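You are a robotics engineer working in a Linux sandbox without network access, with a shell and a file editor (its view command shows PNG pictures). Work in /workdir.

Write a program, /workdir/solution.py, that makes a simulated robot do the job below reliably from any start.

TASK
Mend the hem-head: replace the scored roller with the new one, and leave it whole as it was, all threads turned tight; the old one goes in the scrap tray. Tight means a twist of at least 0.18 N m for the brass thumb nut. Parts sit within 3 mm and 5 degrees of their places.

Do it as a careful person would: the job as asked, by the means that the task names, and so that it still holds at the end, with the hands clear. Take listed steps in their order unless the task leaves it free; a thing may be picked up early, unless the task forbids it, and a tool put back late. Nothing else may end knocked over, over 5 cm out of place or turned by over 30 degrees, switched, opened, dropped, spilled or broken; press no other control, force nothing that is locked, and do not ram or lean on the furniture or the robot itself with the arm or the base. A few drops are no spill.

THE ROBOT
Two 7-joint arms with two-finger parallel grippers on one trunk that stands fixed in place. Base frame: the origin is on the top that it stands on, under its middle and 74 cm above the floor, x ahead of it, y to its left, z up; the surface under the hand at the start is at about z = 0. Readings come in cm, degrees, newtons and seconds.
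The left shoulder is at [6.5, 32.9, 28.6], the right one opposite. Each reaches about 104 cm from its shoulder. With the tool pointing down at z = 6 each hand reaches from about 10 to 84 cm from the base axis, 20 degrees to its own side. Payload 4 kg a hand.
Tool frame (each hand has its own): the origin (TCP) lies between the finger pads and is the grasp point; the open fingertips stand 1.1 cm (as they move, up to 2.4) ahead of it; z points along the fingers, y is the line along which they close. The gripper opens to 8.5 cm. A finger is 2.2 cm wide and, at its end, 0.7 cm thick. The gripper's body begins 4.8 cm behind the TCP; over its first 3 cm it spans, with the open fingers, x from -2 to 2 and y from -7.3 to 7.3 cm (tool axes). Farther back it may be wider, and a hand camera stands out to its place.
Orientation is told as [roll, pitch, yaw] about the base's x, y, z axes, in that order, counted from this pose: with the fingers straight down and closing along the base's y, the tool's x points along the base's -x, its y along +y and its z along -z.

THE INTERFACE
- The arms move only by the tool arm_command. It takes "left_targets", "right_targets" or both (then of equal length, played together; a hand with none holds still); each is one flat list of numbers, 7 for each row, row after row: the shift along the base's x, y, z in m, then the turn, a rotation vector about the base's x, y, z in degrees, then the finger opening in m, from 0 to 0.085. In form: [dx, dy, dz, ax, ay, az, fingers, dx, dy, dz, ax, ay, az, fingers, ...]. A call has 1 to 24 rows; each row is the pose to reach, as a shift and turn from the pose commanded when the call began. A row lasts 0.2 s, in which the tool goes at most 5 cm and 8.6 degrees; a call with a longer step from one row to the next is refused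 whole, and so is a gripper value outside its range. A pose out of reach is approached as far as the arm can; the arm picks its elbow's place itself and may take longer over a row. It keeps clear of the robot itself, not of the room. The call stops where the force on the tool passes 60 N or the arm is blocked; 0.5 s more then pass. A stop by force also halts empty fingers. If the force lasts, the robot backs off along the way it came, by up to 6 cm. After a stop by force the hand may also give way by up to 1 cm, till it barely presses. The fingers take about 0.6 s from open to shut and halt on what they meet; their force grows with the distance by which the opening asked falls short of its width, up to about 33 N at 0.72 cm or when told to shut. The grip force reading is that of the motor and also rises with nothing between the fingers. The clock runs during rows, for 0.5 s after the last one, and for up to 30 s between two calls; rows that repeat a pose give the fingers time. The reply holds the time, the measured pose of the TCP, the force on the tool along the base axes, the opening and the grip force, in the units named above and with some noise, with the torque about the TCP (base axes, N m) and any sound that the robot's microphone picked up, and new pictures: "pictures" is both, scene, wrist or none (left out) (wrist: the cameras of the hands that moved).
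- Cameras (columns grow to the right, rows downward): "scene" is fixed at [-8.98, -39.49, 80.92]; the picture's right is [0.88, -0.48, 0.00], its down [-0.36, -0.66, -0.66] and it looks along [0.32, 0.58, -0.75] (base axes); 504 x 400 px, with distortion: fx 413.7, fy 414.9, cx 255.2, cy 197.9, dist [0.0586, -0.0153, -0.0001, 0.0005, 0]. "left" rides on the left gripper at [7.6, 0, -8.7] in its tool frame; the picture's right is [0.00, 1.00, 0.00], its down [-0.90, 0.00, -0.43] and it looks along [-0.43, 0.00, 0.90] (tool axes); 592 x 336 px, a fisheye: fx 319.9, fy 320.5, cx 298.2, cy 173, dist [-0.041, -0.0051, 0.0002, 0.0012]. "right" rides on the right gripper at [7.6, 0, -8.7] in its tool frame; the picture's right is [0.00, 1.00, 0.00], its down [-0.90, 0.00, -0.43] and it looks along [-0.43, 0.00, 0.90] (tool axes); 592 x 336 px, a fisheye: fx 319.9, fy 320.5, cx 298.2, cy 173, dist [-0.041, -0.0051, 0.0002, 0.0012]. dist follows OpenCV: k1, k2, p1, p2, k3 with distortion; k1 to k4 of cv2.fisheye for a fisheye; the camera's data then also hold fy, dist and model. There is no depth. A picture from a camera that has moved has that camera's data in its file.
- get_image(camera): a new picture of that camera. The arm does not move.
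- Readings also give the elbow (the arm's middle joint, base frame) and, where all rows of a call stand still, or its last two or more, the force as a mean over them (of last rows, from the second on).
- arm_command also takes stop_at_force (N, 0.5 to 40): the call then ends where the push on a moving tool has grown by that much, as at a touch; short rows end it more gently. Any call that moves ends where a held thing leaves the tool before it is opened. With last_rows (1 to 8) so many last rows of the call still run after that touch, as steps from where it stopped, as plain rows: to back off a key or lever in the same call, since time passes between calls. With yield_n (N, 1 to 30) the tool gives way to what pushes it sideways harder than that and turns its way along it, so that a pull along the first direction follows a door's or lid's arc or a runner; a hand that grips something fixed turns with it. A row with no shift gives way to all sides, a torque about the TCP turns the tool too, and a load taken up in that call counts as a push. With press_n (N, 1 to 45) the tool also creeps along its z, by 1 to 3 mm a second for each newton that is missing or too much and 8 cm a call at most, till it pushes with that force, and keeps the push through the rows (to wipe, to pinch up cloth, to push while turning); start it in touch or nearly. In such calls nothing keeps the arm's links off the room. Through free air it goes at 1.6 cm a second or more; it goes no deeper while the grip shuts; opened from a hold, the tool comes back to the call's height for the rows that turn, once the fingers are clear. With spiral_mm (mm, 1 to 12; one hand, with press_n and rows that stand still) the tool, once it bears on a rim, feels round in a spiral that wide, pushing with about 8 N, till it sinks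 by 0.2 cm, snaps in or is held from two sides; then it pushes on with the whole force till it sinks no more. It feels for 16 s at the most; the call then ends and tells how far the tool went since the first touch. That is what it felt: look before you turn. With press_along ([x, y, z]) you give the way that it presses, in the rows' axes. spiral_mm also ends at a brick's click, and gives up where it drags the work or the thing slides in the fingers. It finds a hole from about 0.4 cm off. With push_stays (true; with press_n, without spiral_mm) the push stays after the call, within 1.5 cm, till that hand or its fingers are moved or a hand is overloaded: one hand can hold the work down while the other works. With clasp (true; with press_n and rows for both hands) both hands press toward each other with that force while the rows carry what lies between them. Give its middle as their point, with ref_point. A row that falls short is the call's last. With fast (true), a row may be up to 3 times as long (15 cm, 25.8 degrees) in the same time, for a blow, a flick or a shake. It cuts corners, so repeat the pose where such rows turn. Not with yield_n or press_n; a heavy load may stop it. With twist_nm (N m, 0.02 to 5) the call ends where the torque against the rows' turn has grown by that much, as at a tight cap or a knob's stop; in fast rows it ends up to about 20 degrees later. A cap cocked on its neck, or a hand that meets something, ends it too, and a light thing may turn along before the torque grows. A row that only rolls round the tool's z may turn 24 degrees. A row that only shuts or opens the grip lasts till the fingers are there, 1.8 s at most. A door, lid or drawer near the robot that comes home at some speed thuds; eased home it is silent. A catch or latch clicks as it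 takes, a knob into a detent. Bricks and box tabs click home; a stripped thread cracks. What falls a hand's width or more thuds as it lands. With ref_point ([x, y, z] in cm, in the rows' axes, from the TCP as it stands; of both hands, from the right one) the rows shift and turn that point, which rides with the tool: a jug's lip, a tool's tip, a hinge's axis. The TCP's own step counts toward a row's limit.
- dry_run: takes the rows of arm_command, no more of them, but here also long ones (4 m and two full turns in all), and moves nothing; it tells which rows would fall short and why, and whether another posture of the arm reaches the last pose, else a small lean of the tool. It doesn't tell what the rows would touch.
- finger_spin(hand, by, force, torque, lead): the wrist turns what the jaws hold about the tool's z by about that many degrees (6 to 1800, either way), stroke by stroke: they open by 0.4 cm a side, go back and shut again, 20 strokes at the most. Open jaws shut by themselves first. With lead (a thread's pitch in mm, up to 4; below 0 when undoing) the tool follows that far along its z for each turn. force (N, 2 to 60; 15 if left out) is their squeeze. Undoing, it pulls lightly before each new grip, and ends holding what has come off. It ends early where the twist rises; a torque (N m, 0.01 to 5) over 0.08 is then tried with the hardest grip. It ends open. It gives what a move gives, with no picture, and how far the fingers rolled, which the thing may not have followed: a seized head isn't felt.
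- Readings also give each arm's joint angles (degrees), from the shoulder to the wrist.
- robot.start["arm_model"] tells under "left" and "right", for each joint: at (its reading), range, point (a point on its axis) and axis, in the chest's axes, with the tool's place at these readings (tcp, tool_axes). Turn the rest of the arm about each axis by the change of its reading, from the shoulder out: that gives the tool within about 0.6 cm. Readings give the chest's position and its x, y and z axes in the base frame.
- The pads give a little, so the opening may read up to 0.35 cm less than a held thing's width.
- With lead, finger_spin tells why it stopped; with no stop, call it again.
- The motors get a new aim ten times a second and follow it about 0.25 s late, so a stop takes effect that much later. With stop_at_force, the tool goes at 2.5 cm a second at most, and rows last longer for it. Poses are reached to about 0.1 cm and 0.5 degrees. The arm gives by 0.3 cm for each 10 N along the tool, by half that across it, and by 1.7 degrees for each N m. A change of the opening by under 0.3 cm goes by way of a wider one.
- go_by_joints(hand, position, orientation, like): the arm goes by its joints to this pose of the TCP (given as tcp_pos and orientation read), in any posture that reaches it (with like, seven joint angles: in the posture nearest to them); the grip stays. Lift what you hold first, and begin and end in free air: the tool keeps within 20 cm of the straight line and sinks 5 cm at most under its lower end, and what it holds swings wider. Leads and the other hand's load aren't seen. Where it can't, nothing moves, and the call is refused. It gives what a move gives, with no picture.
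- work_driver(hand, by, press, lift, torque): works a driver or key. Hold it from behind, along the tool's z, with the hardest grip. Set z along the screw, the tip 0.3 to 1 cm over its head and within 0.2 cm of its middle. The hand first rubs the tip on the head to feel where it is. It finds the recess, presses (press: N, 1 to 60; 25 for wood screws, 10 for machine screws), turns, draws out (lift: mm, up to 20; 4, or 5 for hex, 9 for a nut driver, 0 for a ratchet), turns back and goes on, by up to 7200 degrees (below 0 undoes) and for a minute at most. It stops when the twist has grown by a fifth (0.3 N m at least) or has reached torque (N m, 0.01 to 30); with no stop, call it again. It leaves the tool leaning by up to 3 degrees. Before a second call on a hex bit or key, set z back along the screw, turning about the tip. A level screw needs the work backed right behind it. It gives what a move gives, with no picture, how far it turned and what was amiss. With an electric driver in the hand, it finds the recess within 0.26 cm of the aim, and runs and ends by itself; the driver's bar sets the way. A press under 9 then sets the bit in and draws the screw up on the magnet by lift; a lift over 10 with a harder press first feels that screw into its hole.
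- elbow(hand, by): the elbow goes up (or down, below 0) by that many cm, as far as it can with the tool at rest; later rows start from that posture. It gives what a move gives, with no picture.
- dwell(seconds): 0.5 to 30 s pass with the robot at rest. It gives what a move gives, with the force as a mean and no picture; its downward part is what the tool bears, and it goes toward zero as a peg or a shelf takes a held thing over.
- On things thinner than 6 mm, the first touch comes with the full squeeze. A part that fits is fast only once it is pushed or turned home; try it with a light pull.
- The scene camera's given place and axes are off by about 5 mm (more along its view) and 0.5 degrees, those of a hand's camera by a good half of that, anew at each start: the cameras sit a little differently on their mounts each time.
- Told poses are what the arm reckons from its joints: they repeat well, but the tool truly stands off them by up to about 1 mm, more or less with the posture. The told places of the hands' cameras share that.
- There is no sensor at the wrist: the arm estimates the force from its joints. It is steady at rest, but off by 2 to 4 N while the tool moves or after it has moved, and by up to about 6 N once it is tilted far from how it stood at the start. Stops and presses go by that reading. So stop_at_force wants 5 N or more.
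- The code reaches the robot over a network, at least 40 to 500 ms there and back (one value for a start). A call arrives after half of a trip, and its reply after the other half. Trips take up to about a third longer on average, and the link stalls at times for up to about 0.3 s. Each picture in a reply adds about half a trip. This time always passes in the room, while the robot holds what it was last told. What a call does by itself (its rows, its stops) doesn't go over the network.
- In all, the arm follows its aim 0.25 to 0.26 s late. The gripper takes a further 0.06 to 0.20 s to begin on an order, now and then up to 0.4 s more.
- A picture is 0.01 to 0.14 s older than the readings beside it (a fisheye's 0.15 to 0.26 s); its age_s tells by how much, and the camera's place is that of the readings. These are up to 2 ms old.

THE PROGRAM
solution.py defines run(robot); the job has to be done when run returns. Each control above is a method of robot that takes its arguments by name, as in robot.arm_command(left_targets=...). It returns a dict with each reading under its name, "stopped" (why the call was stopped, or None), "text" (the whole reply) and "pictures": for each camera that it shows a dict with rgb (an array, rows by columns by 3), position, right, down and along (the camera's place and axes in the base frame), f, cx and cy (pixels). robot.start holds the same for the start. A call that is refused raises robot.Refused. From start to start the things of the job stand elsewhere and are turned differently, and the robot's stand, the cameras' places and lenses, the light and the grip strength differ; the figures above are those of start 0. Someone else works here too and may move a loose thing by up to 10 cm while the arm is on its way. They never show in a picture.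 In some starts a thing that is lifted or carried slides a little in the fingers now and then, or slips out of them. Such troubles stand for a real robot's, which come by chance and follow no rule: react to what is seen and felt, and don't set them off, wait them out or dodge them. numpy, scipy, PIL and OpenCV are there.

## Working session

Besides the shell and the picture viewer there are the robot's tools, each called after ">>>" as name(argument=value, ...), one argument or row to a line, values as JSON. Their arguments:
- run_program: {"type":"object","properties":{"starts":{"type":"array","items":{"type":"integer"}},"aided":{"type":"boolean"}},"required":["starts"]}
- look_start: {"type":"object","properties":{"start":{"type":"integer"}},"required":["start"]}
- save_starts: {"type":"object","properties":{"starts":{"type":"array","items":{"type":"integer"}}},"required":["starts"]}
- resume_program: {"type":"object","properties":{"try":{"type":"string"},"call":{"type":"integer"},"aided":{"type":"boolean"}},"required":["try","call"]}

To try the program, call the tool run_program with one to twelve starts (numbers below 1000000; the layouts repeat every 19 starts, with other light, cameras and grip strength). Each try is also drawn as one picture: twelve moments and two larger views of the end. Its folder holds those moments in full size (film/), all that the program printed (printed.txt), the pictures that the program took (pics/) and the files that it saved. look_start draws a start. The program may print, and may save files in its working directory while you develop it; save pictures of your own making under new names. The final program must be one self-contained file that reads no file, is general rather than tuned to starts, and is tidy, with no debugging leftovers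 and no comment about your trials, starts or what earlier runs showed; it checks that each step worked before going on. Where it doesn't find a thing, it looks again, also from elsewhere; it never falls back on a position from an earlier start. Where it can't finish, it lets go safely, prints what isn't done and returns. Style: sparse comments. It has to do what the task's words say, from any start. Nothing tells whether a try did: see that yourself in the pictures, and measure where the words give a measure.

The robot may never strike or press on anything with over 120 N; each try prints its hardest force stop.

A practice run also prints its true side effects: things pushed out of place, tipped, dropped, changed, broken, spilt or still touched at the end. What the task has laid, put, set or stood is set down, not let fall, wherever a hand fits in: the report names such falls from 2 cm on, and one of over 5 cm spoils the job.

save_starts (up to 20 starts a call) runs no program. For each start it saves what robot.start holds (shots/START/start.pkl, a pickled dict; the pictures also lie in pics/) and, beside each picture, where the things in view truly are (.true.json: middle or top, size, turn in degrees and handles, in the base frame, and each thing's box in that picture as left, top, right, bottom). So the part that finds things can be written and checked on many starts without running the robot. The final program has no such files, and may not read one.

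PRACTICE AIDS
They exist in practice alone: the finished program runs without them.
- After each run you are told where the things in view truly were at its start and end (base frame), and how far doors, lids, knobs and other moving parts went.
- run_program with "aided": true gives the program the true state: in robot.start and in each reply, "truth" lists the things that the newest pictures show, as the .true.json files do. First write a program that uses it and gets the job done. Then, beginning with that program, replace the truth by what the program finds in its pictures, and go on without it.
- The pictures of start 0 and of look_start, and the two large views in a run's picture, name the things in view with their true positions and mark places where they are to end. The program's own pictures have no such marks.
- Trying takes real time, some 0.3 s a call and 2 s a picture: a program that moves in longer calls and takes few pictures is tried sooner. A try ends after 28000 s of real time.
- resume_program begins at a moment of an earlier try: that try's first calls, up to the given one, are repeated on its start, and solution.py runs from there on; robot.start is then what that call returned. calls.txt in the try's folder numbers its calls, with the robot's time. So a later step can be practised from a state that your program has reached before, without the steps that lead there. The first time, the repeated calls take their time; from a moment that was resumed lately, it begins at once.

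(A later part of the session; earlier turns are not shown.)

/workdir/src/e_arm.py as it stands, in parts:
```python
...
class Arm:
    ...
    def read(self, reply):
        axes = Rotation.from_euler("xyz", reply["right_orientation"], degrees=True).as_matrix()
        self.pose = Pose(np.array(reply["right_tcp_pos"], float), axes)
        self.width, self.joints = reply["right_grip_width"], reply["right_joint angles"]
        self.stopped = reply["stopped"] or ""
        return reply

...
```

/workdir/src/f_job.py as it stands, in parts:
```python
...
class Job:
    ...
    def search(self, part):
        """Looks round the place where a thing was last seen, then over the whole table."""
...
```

```bash
cd /workdir && cat src/c_vision.py src/d_bench.py
```

```text
# ---------------------------------------------------------------- vision

def sample(image, pixels):
    flat = pixels.reshape(-1, 2)
    padded = np.resize(flat, (len(flat) // 512 + 1, 512, 2)).astype(np.float32)
    values = cv2.remap(image, padded, None, cv2.INTER_LINEAR, borderMode=cv2.BORDER_REPLICATE)
    return values.reshape(-1, *image.shape[2:])[:len(flat)].reshape(pixels.shape[:-1] + image.shape[2:])


def is_colour(tint, colour):
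    return length((tint - colour[:2]) / colour[2:]) < 1


def lenient_mean(scores):
    """A mean over views that makes little of the worst, in which the thing may be hidden."""
    return (scores.sum() - 0.8 * scores.min()) / (len(scores) - 0.8)


class View:
    """A picture of the hand's fisheye camera. `mount` corrects the camera's told pose."""

    def __init__(self, picture, mount, hidden_by=()):
        self.told = Pose(np.array(picture["position"], float),
                         np.column_stack([picture[k] for k in ("right", "down", "along")]))
        self.camera = self.told.nudged(mount)
        self.focal = np.array([picture["f"], picture["fy"]])
        self.centre = np.array([picture["cx"], picture["cy"]])
        self.lens = np.r_[np.array(picture["dist"])[::-1], 1.0]
        self.image = cv2.GaussianBlur(picture["rgb"].astype(np.float32), (0, 0), 0.8) + 12
        self.open = np.zeros(self.image.shape[:2], np.float32)
        self.open[4:-4, 12:-12] = 1
        for solid in hidden_by:
            self.hide(solid)

    def silhouette(self, solid, margin):
        outline = cv2.convexHull(np.round(self.project(solid)).astype(np.int32))
        mask = cv2.fillConvexPoly(np.zeros(self.open.shape, np.uint8), outline, 1)
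        return cv2.polylines(mask, [outline], True, 1, 2 * margin + 1) > 0

    def hide(self, solid):
        self.open[self.silhouette(solid, 2)] = 0

    def overlap(self, mask, solid):
        """How well the solid's silhouette and the patch of the mask round it cover each other."""
        inside, around = (self.silhouette(solid, margin) & (self.open > 0) for margin in (0, 8))
        return np.count_nonzero(mask & inside) / max(np.count_nonzero(inside | mask & around), 1)

    def project(self, points):
        local = (points - self.camera.place) @ self.camera.axes
        radius = np.maximum(length(local[..., :2]), 1e-9)
        angle = np.minimum(np.arctan2(radius, local[..., 2]), 1.5)
        scale = angle * np.polyval(self.lens, angle ** 2) / radius
        return local[..., :2] * scale[..., None] * self.focal + self.centre

    def shows(self, points):
        return sample(self.open, self.project(points)) > 0.5

    def tint(self, points):
        return np.log(sample(self.image, self.project(points))) @ OPPONENT[:, 1:]

    def edges(self, model, pose):
        """The model's visible samples: points, normals in the picture, and weights that favour outlines."""
        points = pose(model[:, 0])
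        sight = (self.camera.place - points) @ pose.axes
        facing = np.einsum("nkj,nj->nk", model[:, 2:], sight) > 0
        keep = facing.any(axis=1) & self.shows(points)
        along = self.project(points + 0.01 * model[:, 1] @ pose.axes.T) - self.project(points)
        normals = along[:, ::-1] * [1, -1] / np.maximum(length(along), 1e-9)[:, None]
        return model[keep, 0], normals[keep], np.where(facing.all(axis=1), 0.5, 1.0)[keep]

    def match(self, model, pose, reach):
        """Pairs each visible sample with the best edge within `reach` pixels along its normal."""
        points, normals, weights = self.edges(model, pose)
        pixels = self.project(pose(points))
        offsets = np.arange(-reach - 1, reach + 1.01, 0.25)
        line = pixels[:, None] + offsets[:, None] * normals[:, None]
        side = normals[:, None, ::-1] * [1, -1]
        profile = sum(sample(self.image, line + s * side) for s in (-1.2, 0, 1.2))
        profile = profile / profile.mean(axis=1, keepdims=True) @ OPPONENT * [1, 1.5, 1.5]
        slope = length(profile[:, 4:] - profile[:, :-4])
        middle, offsets = slope[:, 2:-2], offsets[4:-4]
        peak = middle >= ndimage.maximum_filter1d(slope, 5, axis=1)[:, 2:-2]
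        merit = middle * peak * np.exp(-0.7 * (offsets / reach) ** 2)
        weights = weights * np.clip((merit.max(axis=1) - 0.02) / 0.05, 0, 1)
        return points, normals, pixels + offsets[merit.argmax(axis=1), None] * normals, weights

    def misses(self, matches, pose):
        points, normals, targets, _ = matches
        return np.sum((self.project(pose(points)) - targets) * normals, axis=1)

    def residuals(self, matches, pose, reach):
        miss = self.misses(matches, pose) * 3 / reach
        return matches[3] * np.sign(miss) * np.sqrt(np.log1p(miss ** 2))


def support(views, model, pose):
    """The share of the visible model that lies on edges of the pictures."""
    found = total = 0.0
    for view in views:
        matches = view.match(model, pose, 3)
        found += np.sum(matches[3] * np.exp(-0.5 * view.misses(matches, pose) ** 2))
        total += view.edges(model, pose)[2].sum()
    return found / max(total, 45)


def fit(views, model, pose, freedom, reaches=(6, 4, 2, 2), axes=np.eye(3)):
    """Refines a pose on the pictures' edges; `freedom` is its likely error along and about `axes`."""
    basis = np.kron(np.eye(2), pose.axes.T @ axes) @ np.diag(freedom)[:, np.array(freedom) > 0]
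    step = np.zeros(basis.shape[1])

    def errors(trial, found, reach):
        moved = pose.nudged(basis @ trial)
        return np.concatenate([trial] + [v.residuals(m, moved, reach) for v, m in zip(views, found)])

    for reach in reaches:
        found = [view.match(model, pose.nudged(basis @ step), reach) for view in views]
        step = least_squares(errors, step, method="lm", ftol=1e-4, args=(found, reach)).x
    pose = pose.nudged(basis @ step)
    return support(views, model, pose), pose


def calibrate(views, model, pose):
    """Fits the camera's mount together with the place of a fixed model that was seen from all round."""
    spread = np.array([0.3, 0.3, 0.3, 0.3, 0.3, 0.3, 1, 1, 0.01, 0.01, 0.01, 5])
    step = np.zeros(12)

    def apply(trial):
        for view in views:
            view.camera = view.told.nudged((trial * spread)[:6])
        return pose.nudged((trial * spread)[6:])

    def errors(trial, found, reach):
        moved = apply(trial)
        return np.concatenate([trial] + [v.residuals(m, moved, reach) for v, m in zip(views, found)])

    for reach in (20, 14, 10, 7, 5, 3, 2, 2):
        moved = apply(step)
        found = [view.match(model, moved, reach) for view in views]
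        step = least_squares(errors, step, method="lm", ftol=1e-5, args=(found, reach)).x
    moved = apply(step)
    return support(views, model, moved), moved, (step * spread)[:6]


def plane(low, high, pitch, z):
    x, y = np.meshgrid(np.arange(low[0], high[0], pitch), np.arange(low[1], high[1], pitch), indexing="ij")
    return np.dstack([x, y, np.full(x.shape, float(z))])


def footprint(part, pose, points, margin=0.0):
    local = level(pose(part.middle), pose.yaw).inverse()(points)
    if part.round:
        return length(local[..., :2]) < part.width / 2 + margin
    return np.all(np.abs(local[..., :2]) < np.array(part.size[:2]) / 2 + margin, axis=-1)


def patches(share, seen, points, part, count):
    """The level poses at which a map of colour shares best matches the part's footprint."""
    pitch = points[1, 0, 0] - points[0, 0, 0]
    half = pitch * np.ceil((length(np.array(part.size[:2])) / 2 + 2) / pitch)
    kernel = plane((-half, -half), (half + pitch / 2, half + pitch / 2), pitch, 0)

    def mean_in(mask):
        weights = (mask / mask.sum()).astype(np.float32)
        found, shown = (cv2.filter2D(m.astype(np.float32), -1, weights, borderType=cv2.BORDER_CONSTANT)
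                        for m in (share, seen))
        return found / np.maximum(shown, 0.6)

    yaws = [0] if part.round else range(0, 180, 5)
    scores = []
    for yaw in yaws:
        inside, near, around = (footprint(part, level((0, 0, 0), yaw), kernel, m) for m in (0, 0.2, 1.4))
        scores.append(mean_in(inside) - mean_in(around & ~near))
    best, which = np.max(scores, axis=0), np.argmax(scores, axis=0)
    peaks = np.argwhere((best == ndimage.maximum_filter(best, int(2.5 / pitch))) & (best > 0.2))
    peaks = sorted(map(tuple, peaks), key=lambda peak: -best[peak])[:count]
    return [(best[peak], level(points[peak], yaws[which[peak]])) for peak in peaks]


# ---------------------------------------------------------------- the bench

class Bench:
    """What is known of the table: its colour, its bare areas, the head and the loose parts."""
    LOW, HIGH, CELL = np.array([-8.0, -50.0]), np.array([66.0, 64.0]), 0.5
    # In the head's frame, whose x runs from the shaft to the post: from, to, half width, top.
    HEAD = ((-6.5, 31.5, 6.5, PLATE_TOP), (-2.5, 18, 2.2, 4.6), (10.5, 18, 2.0, 9.5),
            (17, 28, 4.5, 11.0), (27.5, 31, 5.5, 12.5))

    def __init__(self, parts):
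        self.parts, self.tray = parts, parts[0]
        self.cells = plane(self.LOW, self.HIGH, self.CELL, 0)
        self.bare = np.zeros(self.cells.shape[:2], bool)
        self.leaflet = np.zeros(self.cells.shape[:2])
        self.table_tint = np.zeros(2)
        self.head = None

    def lookup(self, grid, points):
        index = np.round((np.asarray(points)[..., :2] - self.LOW) / self.CELL).astype(int)
        index = np.clip(index, 0, np.array(grid.shape) - 1)
        return grid[index[..., 0], index[..., 1]]

    def distance(self, mask):
        return ndimage.distance_transform_edt(~mask) * self.CELL

    def learn_tint(self, views):
        points = plane((12, -40), (40, 5), 1, 0)
        tints = np.concatenate([view.tint(points)[view.shows(points)] for view in views])
        self.table_tint = np.median(tints, axis=0)
        for _ in range(3):
            self.table_tint = np.median(tints[is_colour(tints - self.table_tint, TABLE)], axis=0)

    def has_colour(self, tint, colour):
        return is_colour(tint - self.table_tint, colour) & ~is_colour(tint - self.table_tint, GREEN)

    def share(self, views, points, colour):
        """For each point, the share of the views showing it in which it has this colour, and whether any does."""
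        hits = shown = 0
        for view in views:
            seen = view.shows(points)
            hits = hits + (seen & self.has_colour(view.tint(points), colour))
            shown = shown + seen
        return hits / np.maximum(shown, 1), shown > 0

    def observe(self, views, near=0, span=np.inf):
        share, seen = self.share(views, self.cells, TABLE)
        seen &= length((self.cells - near)[..., :2]) < span
        self.bare[seen] = share[seen] > 0.3
        self.bare = ndimage.median_filter(self.bare, 3)

    def map_leaflet(self, views):
        """Large covered or unseen areas beyond the head count as a board that leans away from the robot."""
        covered = (self.share(views, self.cells, TABLE)[0] < 0.9) & (self.cells[..., 0] > self.head.place[0] + 7.5)
        if self.tray.pose:
            covered &= ~footprint(self.tray, self.tray.pose, self.cells, 2)
        covered = ndimage.binary_fill_holes(covered)
        covered &= self.distance(self.distance(~covered) > 4.5) < 9
        depth = self.CELL * ndimage.maximum_filter1d(np.cumsum(covered, axis=0), 21, axis=1)
        self.leaflet = np.minimum(2.9 * depth, 27) * covered

    def fixed_heights(self):
        local = self.head.inverse()(self.cells)
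        heights = np.zeros(self.bare.shape)
        for start, end, half, top in self.HEAD:
            heights[(local[..., 0] > start) & (local[..., 0] < end) & (np.abs(local[..., 1]) < half)] = top
        return heights

    def floor(self, place):
        """The height of the surface on which a loose part would lie here."""
        if self.tray.pose and footprint(self.tray, self.tray.pose, place, -1):
            return TRAY_FLOOR
        return self.lookup(self.fixed_heights(), place)

    def stands(self, part):
        """Whether a part stands upright on the table, the plate or the tray's floor."""
        floor = self.floor(part.pose.place)
        return part.pose.tilt < 1 and floor <= PLATE_TOP and abs(part.pose.place[2] - floor) < 0.05

    def heights(self, without=None):
        """A map of how high things reach."""
        heights = self.fixed_heights()
        unknown = ~self.bare & (self.distance(heights > 0) > 1)
        for part in self.parts:
            if part.pose:
                unknown &= ~footprint(part, part.pose, self.cells, 2)
        walls = np.pad(np.zeros(np.subtract(heights.shape, 1)), ((0, 1), (1, 0)), constant_values=HIGH)
        layers = [heights, 3.0 * unknown, self.leaflet, walls]
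        for part in self.parts:
            if part.pose and part is not without:
                covered = footprint(part, part.pose, self.cells)
                if part is self.tray:
                    covered &= ~footprint(part, part.pose, self.cells, -0.7)
                layers.append(covered * part.pose(part.edges[:, 0])[:, 2].max())
        posts = [(self.head((x, 0, 0)), 1.0, STUD_TOP) for x in (0, STUD_GAP)] + [(ORIGIN, 5.5, 14)]
        layers += [top * (length((self.cells - place)[..., :2]) < radius) for place, radius, top in posts]
        return np.max(layers, axis=0)

    def clearances(self, states, opening, without=None):
        """For each state, how far the hand stays sideways from anything as high as itself."""
        heights = self.heights(without)
        points = np.array([hand_pose(state)(hand_points(opening)) for state in states])
        tiers = np.array([0.05, PLATE_TOP + 0.05, 2.2, 3.2, 4.7, 6, 7.5, 9, 11.1, 13.2, 16, 20])
        tier = np.maximum(np.searchsorted(tiers, points[..., 2]) - 1, 0)
        gaps = np.zeros(tier.shape)
        for k in np.unique(tier):
            solid = heights > tiers[k]
            gaps[tier == k] = self.lookup(self.distance(solid) - self.distance(~solid), points[tier == k])
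        return gaps.min(axis=1)

    def ranked(self, start, options, part):
        """The states of (cost, state) pairs, the roomiest and easiest first."""
        costs, states = map(np.array, zip(*options))
        room = np.interp(self.clearances(states, part.width + PLAY, part), [-3, -0.5, 0.5, 1, 2.5], [-14, -8, -1, 1, 2.5])
        twisted = np.interp(np.abs(states[:, 5] - EASY_YAW), [0, 80, 100, 130], [0, 0.55, 2, 2.3])
        strained = np.array([strain(start, state) for state in states]) / 12
        return states[np.argsort(costs + twisted + strained - room)]

    def route(self, start, goal, points, without=None):
        """States from start to goal that keep the given points of the hand just above whatever is below them."""
        heights = ndimage.maximum_filter(self.heights(without), 7)
        count = int(max(length((goal - start)[:2]) / 3, length((goal - start)[3:]) / 8)) + 2
        states = np.linspace(start, goal, count)
        ceilings = []
        for state in states:
            offsets = hand_pose(state)(points) - state[2] * UP
            wrist = wrist_offset(state) - state[2] * UP
            low, high = np.sqrt(np.maximum(np.square([FOLDED, STRETCHED]) - length(wrist[:2]) ** 2, 0)) - wrist[2]
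            clear = np.max(np.maximum(self.lookup(heights, offsets), 2.4) + 1.5 - offsets[:, 2])
            state[2] = max(min(start[2], goal[2]), clear, low * (length(wrist[:2]) < FOLDED))
            ceilings.append(high)
        ramp = 3.0 * np.abs(np.subtract.outer(np.arange(count), np.arange(count)))
        states[:, 2] = np.minimum(np.max(ndimage.maximum_filter1d(states[:, 2], 3) - ramp, axis=1), ceilings)
        return [*states, goal]

    def room_for(self, part):
        """A map of how much room is to spare round a part that is laid down."""
        heights = self.heights(part)
        reach = length((self.cells - SHOULDER)[..., :2])
        return np.min([self.distance(~self.bare | (heights > 0)) - part.length / 2 - 3,
                       self.distance(heights > 5) - 10, reach - 25, 62 - reach,
                       self.cells[..., 0] - 12, 52 - self.cells[..., 0], self.cells[..., 1] + 42], axis=0)

    def free_spots(self, part, tumbles):
        """Pairs of a cost and a place to lay a part down: the handiest one, or roomy ones if it is to tumble."""
        room = self.room_for(part)
        if room.max() < -2.5:
            raise Setback(f"there is no room to lay the {part.name} down")
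        if tumbles:
            room, cells = room[::6, ::6], self.cells[::6, ::6]
            return [(-min(room[i, j], 6) / 3, cells[i, j]) for i, j in np.argwhere(room >= min(room.max(), 1))]
        cost = length(self.cells - self.head.place) - 5 * np.minimum(room, 1.5) - 1000 * np.minimum(room, 0)
        return [(0, self.cells[np.unravel_index(cost.argmin(), cost.shape)])]

    def find_head(self, views, bridge, model):
        """The bridge under two brass nuts; the shaft is at the end away from the red spring."""
        points = plane(self.LOW, self.HIGH, 0.25, bridge.seat + bridge.height)
        found = []
        for _, guess in patches(*self.share(views, points, BLUE), points, bridge, 4):
            for shift in np.arange(-3, 3.1, 0.25):
                for yaw in np.r_[-10:11:5, 170:191:5]:
                    head = level(at_height(guess((shift, 0, 0)), 0), guess.yaw + yaw) * level((-STUD_GAP / 2, 0, 0))
                    nuts = [self.share(views, head(ring(1.1, 13, (0, 1), (0, 1), x=x)[:, 0]), BRASS)[0].mean()
                            for x in (0, STUD_GAP)]
                    spring = self.share(views, head(plane((13, -1), (17, 1), 0.25, 8)), RED)[0].mean()
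                    if min(nuts) > 0.3 and spring > 0.1:
                        found.append((sum(nuts) + spring, head))
        if not found:
            return None
        return fit(views, model, max(found, key=first)[1], (1, 1, 0, 0, 0, 10))[1]

    def find(self, views, part, near=None):
        """The best match of a loose part, lying flat, as (support, pose)."""
        low, high = (self.LOW, self.HIGH) if near is None else (near - 16, near + 16)
        points = plane(low, high, 0.2, part.height * 0.8)
        others = [p for p in self.parts if p.pose and p not in (part, self.tray) and not p.on_head]
        found = [(0.0, None)]
        unmoved = [(1, level(part.pose.place, part.pose.yaw))] if part.pose and near is not None else []
        for score, guess in unmoved + patches(*self.share(views, points, part.colour), points, part, 6):
            if part is not self.tray and any(length((p.pose.place - guess.place)[:2]) < 1.5 for p in others):
                continue
            guess.place[2] = 0 if part is self.tray else self.floor(guess.place)
            if guess.place[2] <= PLATE_TOP and self.lookup(self.leaflet, guess.place) < 15:
                quality, pose = fit(views, part.edges, guess, (1, 1, 0, 0, 0, 0 if part.round else 10), (9, 6, 4, 2, 2))
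                found.append((quality * min(1, score / 0.4), pose))
        return max(found, key=first)

    def vacant(self, part, place):
        """Whether no other known thing is at this place."""
        others = [p.pose(p.middle) for p in self.parts[1:] if p.pose and p is not part] + [self.head(WASHER)]
        apart = length(others - place).min() > 1.2 and length(COLUMNS - place[:2]).min() > 6.5
        return apart and self.lookup(self.leaflet, place) < 15

    def blobs(self, views, part, low, high, top):
        """Level poses in the middle of the likeliest patches of the part's colour, at any height up to `top`."""
        heights = ndimage.maximum_filter(self.heights(part), 9)
        found, seen = [], []
        for z in np.arange(1, top, 1.0):
            points = plane(low, high, 0.25, z)
            found += patches(*self.share(views, points, part.colour), points, part, 8)
        for _, guess in sorted(found, key=first, reverse=True):
            if guess.place[2] < self.lookup(heights, guess.place) + 4:
                if all(length((guess.place - place) / [1, 1, 3]) > 1.5 for place in seen):
                    seen.append(guess.place)
                    if self.vacant(part, guess.place):
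                        yield guess

    def guesses(self, views, part, near, span):
        """Rough poses of a fallen part, each with its freedom and with how much it is favoured."""
        for z in np.arange(part.seat, STUD_TOP, 1.0):
            yield level(at_height(part.home.place, z), part.home.yaw), (0.1, 0.1, 0.5, 0, 0, 0), 1.2
        for blob in islice(self.blobs(views, part, near - span, near + span, STUD_TOP + 2), 3):
            for axes in part.attitudes(part.rests):
                pose = part.about(blob.place, blob.axes @ axes)
                pose.place[2] += min(self.floor(blob.place), PLATE_TOP) - part.lowest(pose)
                yield pose, (1, 1, 0, 0, 0, 20), 1.15
            for axes in part.attitudes((0, 30, 70, 110, 150, 180) if part.sided else (0, 30, 70)):
                yield part.about(blob.place, blob.axes @ axes), (1, 1, 1, 20, 20, 20), 1.0

    def find_fallen(self, views, part, near, span):
        """The best match of a part that may lie any way up and on anything, as (quality, pose)."""
        for view, other in product(views, self.parts[1:]):
            if other is not part and other.pose and not other.on_head:
                view.hide(other.pose(other.edges[:, 0]))
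        masks = [self.has_colour(np.log(v.image) @ OPPONENT[:, 1:], part.colour) | (v.image[..., 1] > GLARE) for v in views]
        found = [(0.0, 0.0, part.home)]
        for guess, freedom, favour in self.guesses(views, part, near, span):
            pose = fit(views, part.edges, guess, freedom, (9, 6, 4, 2, 2))[1]
            if self.vacant(part, pose(part.middle)) and part.lowest(pose) > -0.4:
                edges = np.array([support([view], part.edges, pose) for view in views])
                areas = np.array([view.overlap(mask, pose(part.edges[:, 0])) for view, mask in zip(views, masks)])
                found.append((favour * lenient_mean(edges * areas ** 2), lenient_mean(edges * np.minimum(2 * areas, 1)), pose))
        return max(found, key=first)[1:]
```

```bash
cd /workdir && cat src/z_dev.py dev/drop.py dev/build.sh dev/rep.py dev/j.sh dev/calls.sh dev/show.py dev/ed.py
```

```text
# ================= DEV ONLY
import pickle as _pk, traceback as _tb, time as _time
_LOG = open('log.txt', 'w')
_EV = []
np.set_printoptions(precision=2, suppress=True, linewidth=200)
def _log(*a): print(*a, file=_LOG, flush=True)
_NAMES = {'scrap tray': 'scrap tray', 'scored roller': 'scored roller', 'new roller': 'new roller', 'spacer': 'bronze spacer', 'bevelled roller': 'bevelled pre-hem roller', 'bridge': 'blue bearing bridge', 'shaft nut': 'brass thumb nut', 'post nut': 'brass thumb nut'}
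class _Robot:
    def __init__(s, r): s.r = r; s.start = r.start; s.Refused = r.Refused; s.n = 0; s.t = 0; s.truth = []; s.last = r.start
    def __getattr__(s, name):
        def f(**kw):
            s.n += 1
            o = getattr(s.r, name)(**kw)
            s.t = o.get('time_s', s.t)
            if name == 'get_image': s.truth = o.get('truth', []); s.pic = s.n
            elif name == 'dry_run': _log('      . dry', s.n, o['text'][:200].replace('\n', ' | '))
            else:
                s.last = o
                extra = [l[:170] for l in o['text'].split('\n') if not l.startswith(('left_', 'chest', 'right_', 'time_s', 'mean force', 'right joints allow', 'head pan', 'left joints allow')) and 'changed by as much' not in l and name != 'elbow']
                opts = {k: v for k, v in kw.items() if 'targets' not in k and k != 'hand'}
                _log('      .', s.n, name[:5], opts or '', s.t, o['right_tcp_pos'], o['right_orientation'], 'F', o['right_ft_force'], o['right_wrist_torque'][2], 'w', o['right_grip_width'], o['right_grip_force'], 'j', np.round(o['right_joint angles' if s.n > 2 else 'left_joint angles']).astype(int).tolist(), 'STOP' if o['stopped'] else '')
                if extra: _log('    !', s.n, ' | '.join(extra))
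            return o
        return f
def _truth(part, pose):
    c = pose(part.height / 2 * UP)
    ts = [t for t in _R.truth if t['name'] == _NAMES[part.name] and 'centre' in t]
    if not ts: return ''
    t = min(ts, key=lambda t: length(c - t['centre']))
    return f"err {c - t['centre']} true {t['centre']} tilt {t['tilt']} yaw {t['yaw']}"
def _desc(p): return f"{p.place} {Rotation.from_matrix(p.axes).as_euler('xyz', degrees=True).round(1)}"
def _wrap(cls, name, after=None, before=None):
    g = getattr(cls, name)
    def f(s, *a, **k):
        if before: before(s, name, *a)
        r = g(s, *a, **k)
        if after: after(s, r, *a)
        return r
    setattr(cls, name, f)
def _snap(job):
    return dict(mount=job.mount, held=job.held and job.held.name, grasp=job.grasp and (job.grasp.place, job.grasp.axes), state=job.arm.state, opening=job.arm.opening, width=job.arm.width, hand=(job.arm.pose.place, job.arm.pose.axes),
                poses={p.name: p.pose and (p.pose.place.copy(), p.pose.axes) for p in job.parts}, homes={p.name: p.home and (p.home.place.copy(), p.home.axes) for p in job.parts}, head=job.bench.head and (job.bench.head.place, job.bench.head.axes), tint=job.bench.table_tint, bare=np.packbits(job.bench.bare), leaflet=job.bench.leaflet.astype(np.float16))
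def _step(s, name, *a):
    _log('==', name, *[p.name for p in a if isinstance(p, Part)], 'call', _R.n, 't', _R.t)
    _EV.append(('step', _R.n, name, _snap(s)))
for _n in ('survey', 'lay_aside', 'scrap', 'refit', 'recover', 'search', 'retire', 'tighten', 'fasten'):
    if hasattr(Job, _n): _wrap(Job, _n, before=_step)
_wrap(Job, 'look', lambda s, r: _EV.append(('look', _R.n, _R.truth, _snap(s))))
_wrap(Job, 'survey', lambda s, r: _log('  head', _desc(s.bench.head), 'mount', s.mount))
_wrap(Job, 'regard', lambda s, r, *a: s.held and _log('  regard', _R.pic, round(s.quality, 2), _desc(s.grasp), _truth(s.held, s.arm.pose * s.grasp)))
_wrap(Job, 'confirm', lambda s, r, p: _log('  confirm', _R.pic, np.round(r or 0, 2), _desc(p.pose), _truth(p, p.pose)))
_wrap(Job, 'seated', lambda s, r, p: _log('  tight', _R.pic, r, _desc(p.pose), _truth(p, p.pose)))
_wrap(Job, 'lower', lambda s, r, *a: _log('  lower gap %.2f' % r))
_wrap(Bench, 'find', lambda s, r, v, part, *a: _log('  find', _R.pic, part.name, round(r[0], 2), *((_desc(r[1]), _truth(part, r[1])) if r[1] else ())))
_wrap(Bench, 'find_fallen', lambda s, r, v, part, *a: _log('  fallen', _R.pic, part.name, round(r[0], 2), r[1](part.middle), 'T', round(r[1].tilt), _truth(part, r[1])))
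_wrap(Job, 'choose', lambda s, r, o, p: _log('  choose' if length(r[3:5]) > 1 or abs(r[5] - EASY_YAW) > 80 else '  . choose', r, s.bench.clearances([r], p.width + PLAY, p)))
_run = run
def run(robot):
    global _R
    _R = _Robot(robot)
    try: _run(_R)
    except Exception: _log(_tb.format_exc()); print(_tb.format_exc()[-400:])
    finally:
        _pk.dump(_EV, open('events.pkl', 'wb')); print('calls', _R.n, 't', _R.t, 'cpu', round(_time.process_time()))
# dev only: lets parts fall at random
_rng = np.random.default_rng(); _drops = {}
_travel = Job.travel
def _drop_travel(s, goal, opening=None):
    p = s.held
    far = length((goal - s.arm.state)[:2]) > 6
    if p and far and s.grasp.tilt < 10 and sum(_drops.values()) < _MAXDROPS and _drops.get(p.name, 0) < 1 and _rng.random() < _CHANCE:
        _drops[p.name] = _drops.get(p.name, 0) + 1
        if _rng.random() < _FLIP and p.round:
            st = reaching(np.array([44, -28, _rng.uniform(4, 7)]), -232, _rng.uniform(75, 95))
            _travel(s, raised(st, 0)); _log('== DROP', p.name, st, 'call', _R.n, 't', 0)
            s.arm.grip(p.width + 1.2); s.arm.follow([raised(st, 6), np.r_[st[:2], 14, 0, 0, -230]]); s.arm.grip(0)
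            raise Setback('dropped by the harness')
        way = s.route(goal, opening); way = way[:_rng.integers(1, len(way))]
        s.arm.follow(way[:-1] or way); st = way[-1]
        tipped = raised(st, 1.5) + np.r_[0, 0, 0, (_rng.uniform(10, 60) * turn(0, 0, st[5])[:, 1])[:2], 0] if _rng.random() < _TIPPED else st
        _log('== DROP', p.name, tipped, 'call', _R.n, 't', 0)
        if tipped is not st: s.arm.follow([raised(s.arm.state, 1.5), tipped])
        s.arm.play(between(s.arm.state, tipped, 0.9), p.width + 1.2)
        s.arm.follow([raised(tipped, 2), raised(st, 3)]); s.arm.grip(0)
        raise Setback('dropped by the harness')
    return _travel(s, goal, opening)
Job.travel = _drop_travel
_CHANCE, _TIPPED, _MAXDROPS, _FLIP = 0.6, 0.5, 7, 0.5
#!/bin/sh
cd /workdir
if [ "$1" = final ]; then cat src/[a-y]_*.py > solution.py; else cat src/[a-y]_*.py src/z_dev.py "$@" > solution.py; fi
python3 -m py_compile solution.py && wc -l solution.py
import sys,glob,re
import numpy as np,os
MAX=int(os.environ.get("MAX",8))
for r in [r for a in sys.argv[1:] for r in sorted(glob.glob(a),key=lambda r:(r[:8],int(r.split('start')[1])))]:
    L=open(r+'/log.txt').read().split('\n');print('##',r)
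    step="";N=0
    for l in L:
        l=re.sub(r'(hardest press of base, trunk or arm so far: \d+ N|stops so far: \d+|; the commanded pose.*|, approached as far as the arm can|\(1 is at the shoulder\))( \| )?','',l)
        w=l.split()
        if len(w)==2:continue
        if not w or w[0]=='.':continue
        if w[0]=='==':
            step=' '.join(w[1:-4])
            if w[1] not in('DROP',):continue
        if w[0]=='head' or 'heard: thud' in l or 'left hand out' in l or 'fingers rolled: 40' in l or (w[0]=='choose' and 'scrap' in step):continue
        if w[0]=='fallen':
            key=l.split('true')[-1];same=key==globals().get('lastkey');lastkey=key
            if same and float(l.split('[')[0].split()[-1])>.6:continue
        if w[0]=='lower' and (abs(float(w[2]))<.2 or 'scrap' in step and 0<float(w[2])<1):continue
        if w[0]=='!' and ('torque grew' in l or 'torque asked' in l):continue
        if w[0] in('regard','confirm','find','tight'):
            q=1 if w[0]=='tight' and w[2]=='True' else 0 if w[0]=='tight' else float(l.split('[')[0].split()[-1])
            m=re.search(r'err \[([^\]]*)\]',l);e=np.abs(np.array(m[1].split(),float)).max() if m else 0
            m=re.search(r'tilt (\d+)',l);t=int(m[1]) if m else 0;t=t if 'nut' in step or 'bevel' in step else t%180
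            g=np.array(l.split('[')[1].split(']')[0].split(),float) if '[' in l else [0]
            if q>.5 and e<(.45 if 'tray' in l or 'scrap' in step else .21) and t<3 and not(w[0]=='regard' and abs(g[0])>.2):continue
        N+=1
        if N<=MAX:print(" ",step[:16],'|',' '.join(l.split())[:170])
#!/bin/bash
W=250 dev/calls.sh "$@" | grep -v 'stops so far: [0-9]*$' | grep -v 'every row is' | sed -E 's/ F \[[^]]*\] [-0-9.]+//; s/arm_c//; s/stop_at_force/s/' | cut -c1-140
#!/bin/bash
# calls.sh run from to
awk -v a=$2 -v b=$3 '($1=="." && $2+0>=a && $2+0<=b) || ($2=="dry" && $3+0>=a && $3+0<=b) || ($1=="!" && $2+0>=a && $2+0<=b)' $1/log.txt | grep -v dwell | sed -E "s/ +/ /g; s/'//g; s/, /,/g" | cut -c1-${W:-190}
exec(open('dev/util.py').read())
L=looks(sys.argv[1]);ks=[min(L,key=lambda n:abs(n-int(a))) for a in sys.argv[2:]]
ims=[L[k].rgb[::-1,::-1,::-1].copy() for k in ks]
for i,k in zip(ims,ks): cv2.putText(i,str(k),(5,325),0,.6,(0,255,0),2)
sheet(ims,2)
def sub(p,*pairs):
    p='/workdir/src/'+p;s=open(p).read()
    for a,b in pairs:
        if isinstance(a,tuple):
            i=s.index(a[0]);j=s.index(a[1],i+1) if a[1] else len(s);s=s[:i]+b+s[j:]
        else:
            assert a in s,a;s=s.replace(a,b)
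    open(p,'w').write(s)
```

```bash
cd /workdir && grep -n "dry" runs/020_start4/log.txt | cut -c1-260 | head -8; echo; grep -v dwell runs/020_start4/log.txt | grep -B6 -m1 "short" | cut -c1-220; echo; grep -v dwell runs/020_start11/log.txt | grep -B4 -A3 -m1 "out of reach" | cut -c1-250
```

```text
78:      . dry 83 right hand would fall short: row 1 (row 1: the arm would meet the other arm; short by 4.9 cm and 0.0 degrees; another posture of the arm reaches the last pose)
79:      . dry 84 right hand would fall short: row 1 (row 1: the arm would meet the other arm; short by 4.9 cm and 0.0 degrees; another posture of the arm reaches the last pose)
80:      . dry 85 right hand would fall short: row 1, 2 (row 1: the arm would meet the other arm; short by 4.9 cm and 0.0 degrees; another posture of the arm reaches the last pose)
81:      . dry 86 right hand would fall short: row 1 (row 1: the arm would meet the other arm; short by 4.9 cm and 0.0 degrees; another posture of the arm reaches the last pose)
82:      . dry 87 right hand would fall short: row 1 (row 1: the arm would meet the other arm; short by 4.9 cm and 0.0 degrees; another posture of the arm reaches the last pose)
83:      . dry 88 right hand would fall short: row 1, 2 (row 1: the arm would meet the other arm; short by 4.9 cm and 0.0 degrees; another posture of the arm reaches the last pose)
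84:      . dry 89 right hand would fall short: row 1, 2 (row 1: the arm would meet the other arm; short by 4.9 cm and 0.0 degrees; another posture of the arm reaches the last pose)
85:      . dry 90 right hand would fall short: row 1 (row 1: the arm would meet the other arm; short by 4.9 cm and 0.0 degrees; another posture of the arm reaches the last pose)

      . 77 arm_c  181.2 [19.0, 33.12, 14.65] [0.0, -0.3, -94.9] F [-0.5, -3.4, 2.3] -0.06 w 2.96 28.9 j [73, 61, -21, 37, 19, 84, -1] 
      . 78 arm_c  184.6 [18.94, 33.2, 14.61] [-0.1, 0.1, 154.9] F [1.9, -0.5, 1.4] 0.08 w 3.88 0.1 j [94, 65, 57, 40, -50, 90, -86] 
      . 79 arm_c  187.4 [19.03, 33.18, 14.66] [0.1, 0.0, -94.9] F [0.1, 0.1, 0.6] -0.07 w 2.87 28.4 j [73, 61, -20, 38, 18, 83, 0] 
      . 80 arm_c {'stop_at_force': 6} 189.2 [18.95, 33.2, 15.08] [0.1, 0.0, -95.0] F [0.5, 1.4, 1.3] -0.2 w 2.87 29.0 j [73, 61, -20, 37, 18, 84, 0] 
      . 81 arm_c  190.1 [18.99, 33.2, 14.65] [0.1, 0.0, -95.0] F [2.2, -0.4, 2.1] -0.02 w 2.87 28.3 j [73, 61, -20, 38, 18, 83, 0] 
      . 82 arm_c {'stop_at_force': 10} 191.4 [18.98, 33.24, 15.71] [0.1, 0.1, -95.0] F [-0.3, 0.1, 0.9] -0.38 w 2.87 28.6 j [74, 61, -20, 36, 18, 85, 0] 
      . dry 83 right hand would fall short: row 1 (row 1: the arm would meet the other arm; short by 4.9 cm and 0.0 degrees; another posture of the arm reaches the last pose)

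      . 1 arm_c  3.2 [37.21, -5.35, 41.02] [0.0, 0.0, 0.1] F [-0.1, -0.7, -0.4] -0.22 w 8.53 0.1 j [78, -54, 58, 86, 51, 118, 175] 
    ! 1 left hand out of reach, approached as far as the arm can: row 9 (row 9: joint 6, 7 at its end (1 is at the shoulder); short by 0.5 cm and 0.0 degrees)
      . 2 go_by {'position': [21.0, 75.0, 38.0], 'orientation': [0, 0, 0], 'like': [-70.3461759419467, 18.27416599251742, -0.0, 70.95353810349864, 0.0, 90.77229590398393, -109.65382405805327]} 18.3 [37.2, -5.35, 41.02] [0.0, 0.0, 0.1] F [0.1, 0.3, -1
== survey call 2 t 18.3
      . 3 arm_c  20.3 [27.97, 10.02, 32.99] [-0.1, 0.1, -10.0] F [-0.3, -1.0, -1.1] 0.0 w 8.53 0.1 j [59, 24, -6, 72, 2, 84, 105] 
```

```bash
cd /workdir && MAX=60 python3 dev/rep.py runs/020_start6 | cut -c1-200 | tail -32
```

```text
  refit post nut | regard 704 0.48 [-0.28 0.15 -3.09] [-0.1 35.5 -0.1] err [-0.26 -0.52 -0.84] true [19.3, 23.5, 15.2] tilt 49 yaw -163.0
  lay_aside post n | choose [ 33.58 -36.49 2.68 -34.92 -6.16 -80. ] [1.8]
  lay_aside post n | confirm 717 0.4 [ 33.92 -37.83 0. ] [ 0. 0. -80.1] err [ 0.32 -0.53 -0.3 ] true [33.6, -37.3, 1.2] tilt 47 yaw -92.0
  refit post nut | find 723 post nut 0.65 [ 33.68 -37.33 0. ] [0. 0. 0.] err [ 0.08 -0.03 -0.3 ] true [33.6, -37.3, 1.2] tilt 47 yaw -92.0
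  refit post nut | choose [ 33.47 -36.55 2.86 -38.64 -10.35 -75. ] [4.92]
  refit post nut | confirm 728 0.37 [ 33.74 -37.24 0. ] [0. 0. 0.] err [ 0.14 0.06 -0.3 ] true [33.6, -37.3, 1.2] tilt 47 yaw -92.0
  lay_aside post n | choose [ 49.73 -35.27 2.88 13.61 37.4 -200. ] [-0.5]
  lay_aside post n | ! 732 the right wrist leant on something, up to 59 N | stopped in row 12 (right hand): the arm was blocked (hand on something outside)
  recover | ! 733 the right wrist leant on something, up to 66 N | stopped in row 3 (right hand): the arm was blocked (hand on something outside)
  lay_aside post n | choose [ 48.38 -34.74 2.96 -13.47 -34.4 -20. ] [3.]
  lay_aside post n | ! 735 the right wrist leant on something, up to 22 N | stopped in row 2 (right hand): the arm was blocked
  recover | ! 736 the right wrist leant on something, up to 60 N | stopped in row 3 (right hand): the arm was blocked (hand on something outside)
  lay_aside post n | choose [ 48.38 -34.74 2.96 -13.47 -34.4 -20. ] [3.]
  lay_aside post n | ! 738 the right wrist leant on something, up to 36 N | stopped in row 2 (right hand): the arm was blocked
  recover | ! 739 the right wrist leant on something, up to 68 N | stopped in row 3 (right hand): the arm was blocked (hand on something outside)
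  lay_aside post n | choose [ 48.38 -34.74 2.96 -13.47 -34.4 -20. ] [3.]
  lay_aside post n | ! 741 the right wrist leant on something, up to 70 N | stopped in row 3 (right hand): the arm was blocked (hand on something outside)
  recover | ! 742 the right wrist leant on something, up to 64 N | stopped in row 3 (right hand): the arm was blocked (hand on something outside)
  lay_aside post n | choose [ 48.38 -34.74 2.96 -13.47 -34.4 -20. ] [3.]
  lay_aside post n | ! 744 the right wrist leant on something, up to 32 N | stopped in row 2 (right hand): the arm was blocked
  recover | ! 745 the right wrist leant on something, up to 65 N | stopped in row 3 (right hand): the arm was blocked (hand on something outside)
  lay_aside post n | choose [ 48.38 -34.74 2.96 -13.47 -34.4 -20. ] [3.]
  lay_aside post n | ! 747 the right wrist leant on something, up to 22 N | stopped in row 2 (right hand): the arm was blocked
  lay_aside post n | choose [ 48.38 -34.74 2.96 -13.47 -34.4 -20. ] [3.]
  lay_aside post n | ! 749 the right wrist leant on something, up to 25 N | stopped in row 3 (right hand): the arm was blocked
  recover | ! 750 the right wrist leant on something, up to 65 N | stopped in row 3 (right hand): the arm was blocked (hand on something outside)
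  lay_aside post n | choose [ 48.38 -34.74 2.96 -13.47 -34.4 -20. ] [3.]
  lay_aside post n | ! 752 the right wrist leant on something, up to 35 N | stopped in row 3 (right hand): the arm was blocked
  recover | ! 753 the right wrist leant on something, up to 67 N | stopped in row 3 (right hand): the arm was blocked (hand on something outside)
  lay_aside post n | choose [ 48.38 -34.74 2.96 -13.47 -34.4 -20. ] [3.]
  lay_aside post n | ! 755 the right wrist leant on something, up to 18 N |
  lay_aside post n | confirm 766 0.41 [ 49.2 -34.87 0. ] [ 0. 0. -21.3] err [ 0.4 0.13 -0.3 ] true [48.8, -35.0, 1.2] tilt 47 yaw -38.0
```

```bash
cd /workdir && MAX=60 python3 dev/rep.py runs/020_start2 | cut -c1-200 | tail -22; MAX=60 python3 dev/rep.py runs/020_start11 | cut -c1-200 | tail -22
```

```text
## runs/020_start2
  DROP bridge [ 24 | == DROP bridge [ 24.06 9.22 19.71 41.64 -16.45 -111.59] call 167 t 0
  search bridge | fallen 183 bridge 0.9 [27.23 11.28 1.12] T 27 err [ 0.13 0.08 -0.08] true [27.1, 11.2, 1.2] tilt 27 yaw -103.0
  lay_aside bridge | find 196 bridge 0.4 [27.26 11.05 0. ] [ 0. 0. 77.] err [ 0.16 -0.15 -0.6 ] true [27.1, 11.2, 1.2] tilt 27 yaw -103.0
  lay_aside bridge | find 224 bridge 0.4 [27.25 11.05 0. ] [ 0. 0. 77.] err [ 0.15 -0.15 -0.6 ] true [27.1, 11.2, 1.2] tilt 27 yaw -103.0
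  lay_aside bridge | choose [ 27.39 11.67 2.81 -29.23 6.75 -103.01] [-5.02]
  lay_aside bridge | ! 232 right hand out of reach: row 9 (row 9: joint 6 at its end ; short by 0.5 cm and 3.0 degrees)
  recover | ! 234 right hand out of reach: row 2 (row 2: joint 6 at its end ; short by 0.6 cm and 1.0 degrees)
  recover | ! 261 right hand out of reach: row 2 (row 2: joint 6 at its end ; short by 0.6 cm and 1.0 degrees)
  recover | ! 288 right hand out of reach: row 2 (row 2: joint 6 at its end ; short by 0.6 cm and 1.0 degrees)
  search scored ro | ! 470 right hand out of reach: row 2 (row 2: the arm would meet the robot's body; short by 2.9 cm and 4.0 degrees)
  search scored ro | ! 471 right hand out of reach: row 2 (row 2: the arm would meet the robot's body; short by 2.8 cm and 1.0 degrees)
  search scored ro | ! 472 right hand out of reach: row 2 (row 2: the arm would meet the robot's body; short by 2.8 cm and 8.0 degrees)
  search scored ro | find 479 scored roller 0.26 [ -8.64 -41.04 0. ] [0. 0. 0.] err [-70.34 -23.64 -1.8 ] true [61.7, -17.4, 2.8] tilt 90 yaw -142.0
  search scored ro | find 479 scored roller 0.0
  search scored ro | ! 480 right hand out of reach: row 21 (row 21: the arm would meet the robot's body; short by 1.0 cm and 0.0 degrees)
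  search scored ro | ! 481 right hand out of reach: row 2 (row 2: the arm would meet the robot's body; short by 1.9 cm and 8.0 degrees)
  search scored ro | ! 482 right hand out of reach: row 2 (row 2: the arm would meet the robot's body; short by 0.9 cm and 8.0 degrees)
  search scored ro | ! 485 right hand out of reach: row 2 (row 2: the arm would meet the robot's body; short by 2.8 cm and 0.0 degrees)
  search scored ro | ! 486 right hand out of reach: row 2 (row 2: the arm would meet the robot's body; short by 2.9 cm and 5.0 degrees)
  search scored ro | ! 487 right hand out of reach: row 2 (row 2: the arm would meet the robot's body; short by 2.1 cm and 8.0 degrees)
  search scored ro | find 510 scored roller 0.0
  search scored ro | find 510 scored roller 0.0
  search scored ro | find 510 scored roller 0.0
  search scored ro | find 510 scored roller 0.0
  search scored ro | find 510 scored roller 0.27 [ -8.53 -40.99 0. ] [0. 0. 0.] err [-70.23 -23.59 -1.8 ] true [61.7, -17.4, 2.8] tilt 90 yaw -142.0
  search scored ro | find 510 scored roller 0.0
  search scored ro | ! 511 right hand out of reach: row 21 (row 21: the arm would meet the robot's body; short by 1.0 cm and 0.0 degrees)
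  search scored ro | ! 512 right hand out of reach: row 2 (row 2: the arm would meet the robot's body; short by 1.9 cm and 8.0 degrees)
  search scored ro | ! 513 right hand out of reach: row 2 (row 2: the arm would meet the robot's body; short by 0.9 cm and 8.0 degrees)
  search scored ro | ! 516 right hand out of reach: row 2 (row 2: the arm would meet the robot's body; short by 2.8 cm and 0.0 degrees)
  search scored ro | ! 517 right hand out of reach: row 2 (row 2: the arm would meet the robot's body; short by 2.9 cm and 5.0 degrees)
```

```bash
cd /workdir && MAX=60 python3 dev/rep.py runs/020_start6 | cut -c1-200 | grep -n "post n" | head -12; cat > dev/stat.py <<'E'
import sys,glob,re,collections,numpy as np
S=collections.defaultdict(list)
for r in [r for a in sys.argv[1:] for r in sorted(glob.glob(a))]:
    try:L=open(r+'/log.txt').read().split('\n')
    except: continue
    step=''
    for l in L:
        w=l.split()
        if not w:continue
        if w[0]=='==':
            if len(w)>6 and w[1]!='DROP':step=' '.join(w[2:-4])
            continue
        if w[0] in('regard','confirm','find') and 'err' in l:
            q=float(l.split('[')[0].split()[-1]);e=np.abs(np.array(re.search(r'err \[([^\]]*)\]',l)[1].split(),float)).max()
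            t=int(re.search(r'tilt (\d+)',l)[1]);name=step if w[0]!='find' else ' '.join(l.split('[')[0].split()[2:-1])
            t=t if 'nut' in name or 'bevel' in name else t%180
            z=float(re.search(r'true \[([^\]]*)\]',l)[1].split(',')[2])
            S[w[0],name.split()[-1] if 'nut' in name else name,'flat' if t<4 and e<.6 else 'ODD', 'head' if z>5 and w[0]=='confirm' else ''].append(q)
for k in sorted(S):print(k,len(S[k]),np.percentile(S[k],[0,5,50,100]).round(2))
E
python3 dev/stat.py 'runs/01[2-9]*' 'runs/020*'
```

```text
2:  DROP post nut [  | == DROP post nut [ 44. -28. 5.88 -68.48 -53.5 -232. ] call 87 t 0
3:  search post nut | fallen 101 post nut 0.81 [ 46.44 -31.13 0.9 ] T 0 err [-0.06 -0.03 0. ] true [46.5, -31.1, 0.9] tilt 0 yaw 174.0
27:  refit post nut | find 690 post nut 0.58 [21.55 -1.51 0. ] [0. 0. 0.] err [-0.05 -0.21 -0.3 ] true [21.6, -1.3, 1.2] tilt 46 yaw -161.0
28:  refit post nut | find 695 post nut 0.4 [21.5 -1.76 0. ] [0. 0. 0.] err [-0.1 -0.46 -0.3 ] true [21.6, -1.3, 1.2] tilt 46 yaw -161.0
29:  refit post nut | confirm 700 0.42 [21.31 -1.68 0. ] [0. 0. 0.] err [-0.29 -0.38 -0.3 ] true [21.6, -1.3, 1.2] tilt 46 yaw -161.0
30:  refit post nut | regard 704 0.48 [-0.28 0.15 -3.09] [-0.1 35.5 -0.1] err [-0.26 -0.52 -0.84] true [19.3, 23.5, 15.2] tilt 49 yaw -163.0
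31:  lay_aside post n | choose [ 33.58 -36.49 2.68 -34.92 -6.16 -80. ] [1.8]
32:  lay_aside post n | confirm 717 0.4 [ 33.92 -37.83 0. ] [ 0. 0. -80.1] err [ 0.32 -0.53 -0.3 ] true [33.6, -37.3, 1.2] tilt 47 yaw -92.0
33:  refit post nut | find 723 post nut 0.65 [ 33.68 -37.33 0. ] [0. 0. 0.] err [ 0.08 -0.03 -0.3 ] true [33.6, -37.3, 1.2] tilt 47 yaw -92.0
34:  refit post nut | choose [ 33.47 -36.55 2.86 -38.64 -10.35 -75. ] [4.92]
35:  refit post nut | confirm 728 0.37 [ 33.74 -37.24 0. ] [0. 0. 0.] err [ 0.14 0.06 -0.3 ] true [33.6, -37.3, 1.2] tilt 47 yaw -92.0
36:  lay_aside post n | choose [ 49.73 -35.27 2.88 13.61 37.4 -200. ] [-0.5]
('confirm', 'bevelled roller', 'ODD', '') 4 [0.53 0.56 0.73 0.76]
('confirm', 'bevelled roller', 'flat', '') 50 [0.72 0.72 0.79 0.86]
('confirm', 'bevelled roller', 'flat', 'head') 45 [0.69 0.71 0.75 0.82]
('confirm', 'bridge', 'flat', '') 53 [0.82 0.84 0.9  0.95]
('confirm', 'bridge', 'flat', 'head') 50 [0.73 0.74 0.78 0.89]
('confirm', 'new roller', 'flat', '') 25 [0.55 0.56 0.63 0.74]
('confirm', 'new roller', 'flat', 'head') 21 [0.57 0.6  0.65 0.73]
('confirm', 'nut', 'ODD', '') 11 [0.37 0.38 0.45 0.75]
('confirm', 'nut', 'flat', '') 174 [0.45 0.6  0.74 0.8 ]
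('confirm', 'nut', 'flat', 'head') 137 [0.73 0.74 0.77 0.81]
('confirm', 'scored roller', 'ODD', '') 2 [0.77 0.77 0.8  0.82]
('confirm', 'scored roller', 'flat', '') 28 [0.68 0.72 0.84 0.9 ]
('confirm', 'scored roller', 'flat', 'head') 24 [0.55 0.58 0.63 0.67]
('confirm', 'spacer', 'ODD', '') 1 [0.55 0.55 0.55 0.55]
('confirm', 'spacer', 'flat', '') 49 [0.74 0.76 0.83 0.89]
('confirm', 'spacer', 'flat', 'head') 46 [0.62 0.65 0.69 0.74]
('find', 'bevelled roller', 'flat', '') 30 [0.54 0.56 0.82 0.9 ]
('find', 'bridge', 'ODD', '') 38 [0.08 0.09 0.52 0.83]
('find', 'bridge', 'flat', '') 30 [0.77 0.81 0.89 0.96]
('find', 'new roller', 'ODD', '') 11 [0.14 0.14 0.21 0.28]
('find', 'new roller', 'flat', '') 68 [0.33 0.56 0.66 0.89]
('find', 'nut', 'ODD', '') 7 [0.39 0.39 0.58 0.65]
('find', 'nut', 'flat', '') 93 [0.64 0.74 0.78 0.83]
('find', 'scored roller', 'ODD', '') 6 [0.24 0.24 0.26 0.27]
('find', 'scored roller', 'flat', '') 5 [0.76 0.76 0.81 0.85]
('find', 'scrap tray', 'flat', '') 63 [0.57 0.59 0.72 0.98]
('find', 'spacer', 'ODD', '') 5 [0.37 0.38 0.44 0.55]
('find', 'spacer', 'flat', '') 32 [0.51 0.74 0.84 0.89]
('regard', 'bevelled roller', 'flat', '') 49 [0.57 0.61 0.82 0.88]
('regard', 'bridge', 'flat', '') 52 [0.53 0.74 0.93 0.96]
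('regard', 'new roller', 'flat', '') 25 [0.6  0.65 0.81 0.85]
('regard', 'nut', 'ODD', '') 4 [0.48 0.5  0.68 0.77]
('regard', 'nut', 'flat', '') 106 [0.64 0.68 0.78 0.85]
('regard', 'scored roller', 'flat', '') 1 [0.89 0.89 0.89 0.89]
('regard', 'spacer', 'ODD', '') 1 [0.86 0.86 0.86 0.86]
('regard', 'spacer', 'flat', '') 50 [0.68 0.69 0.87 0.92]
```

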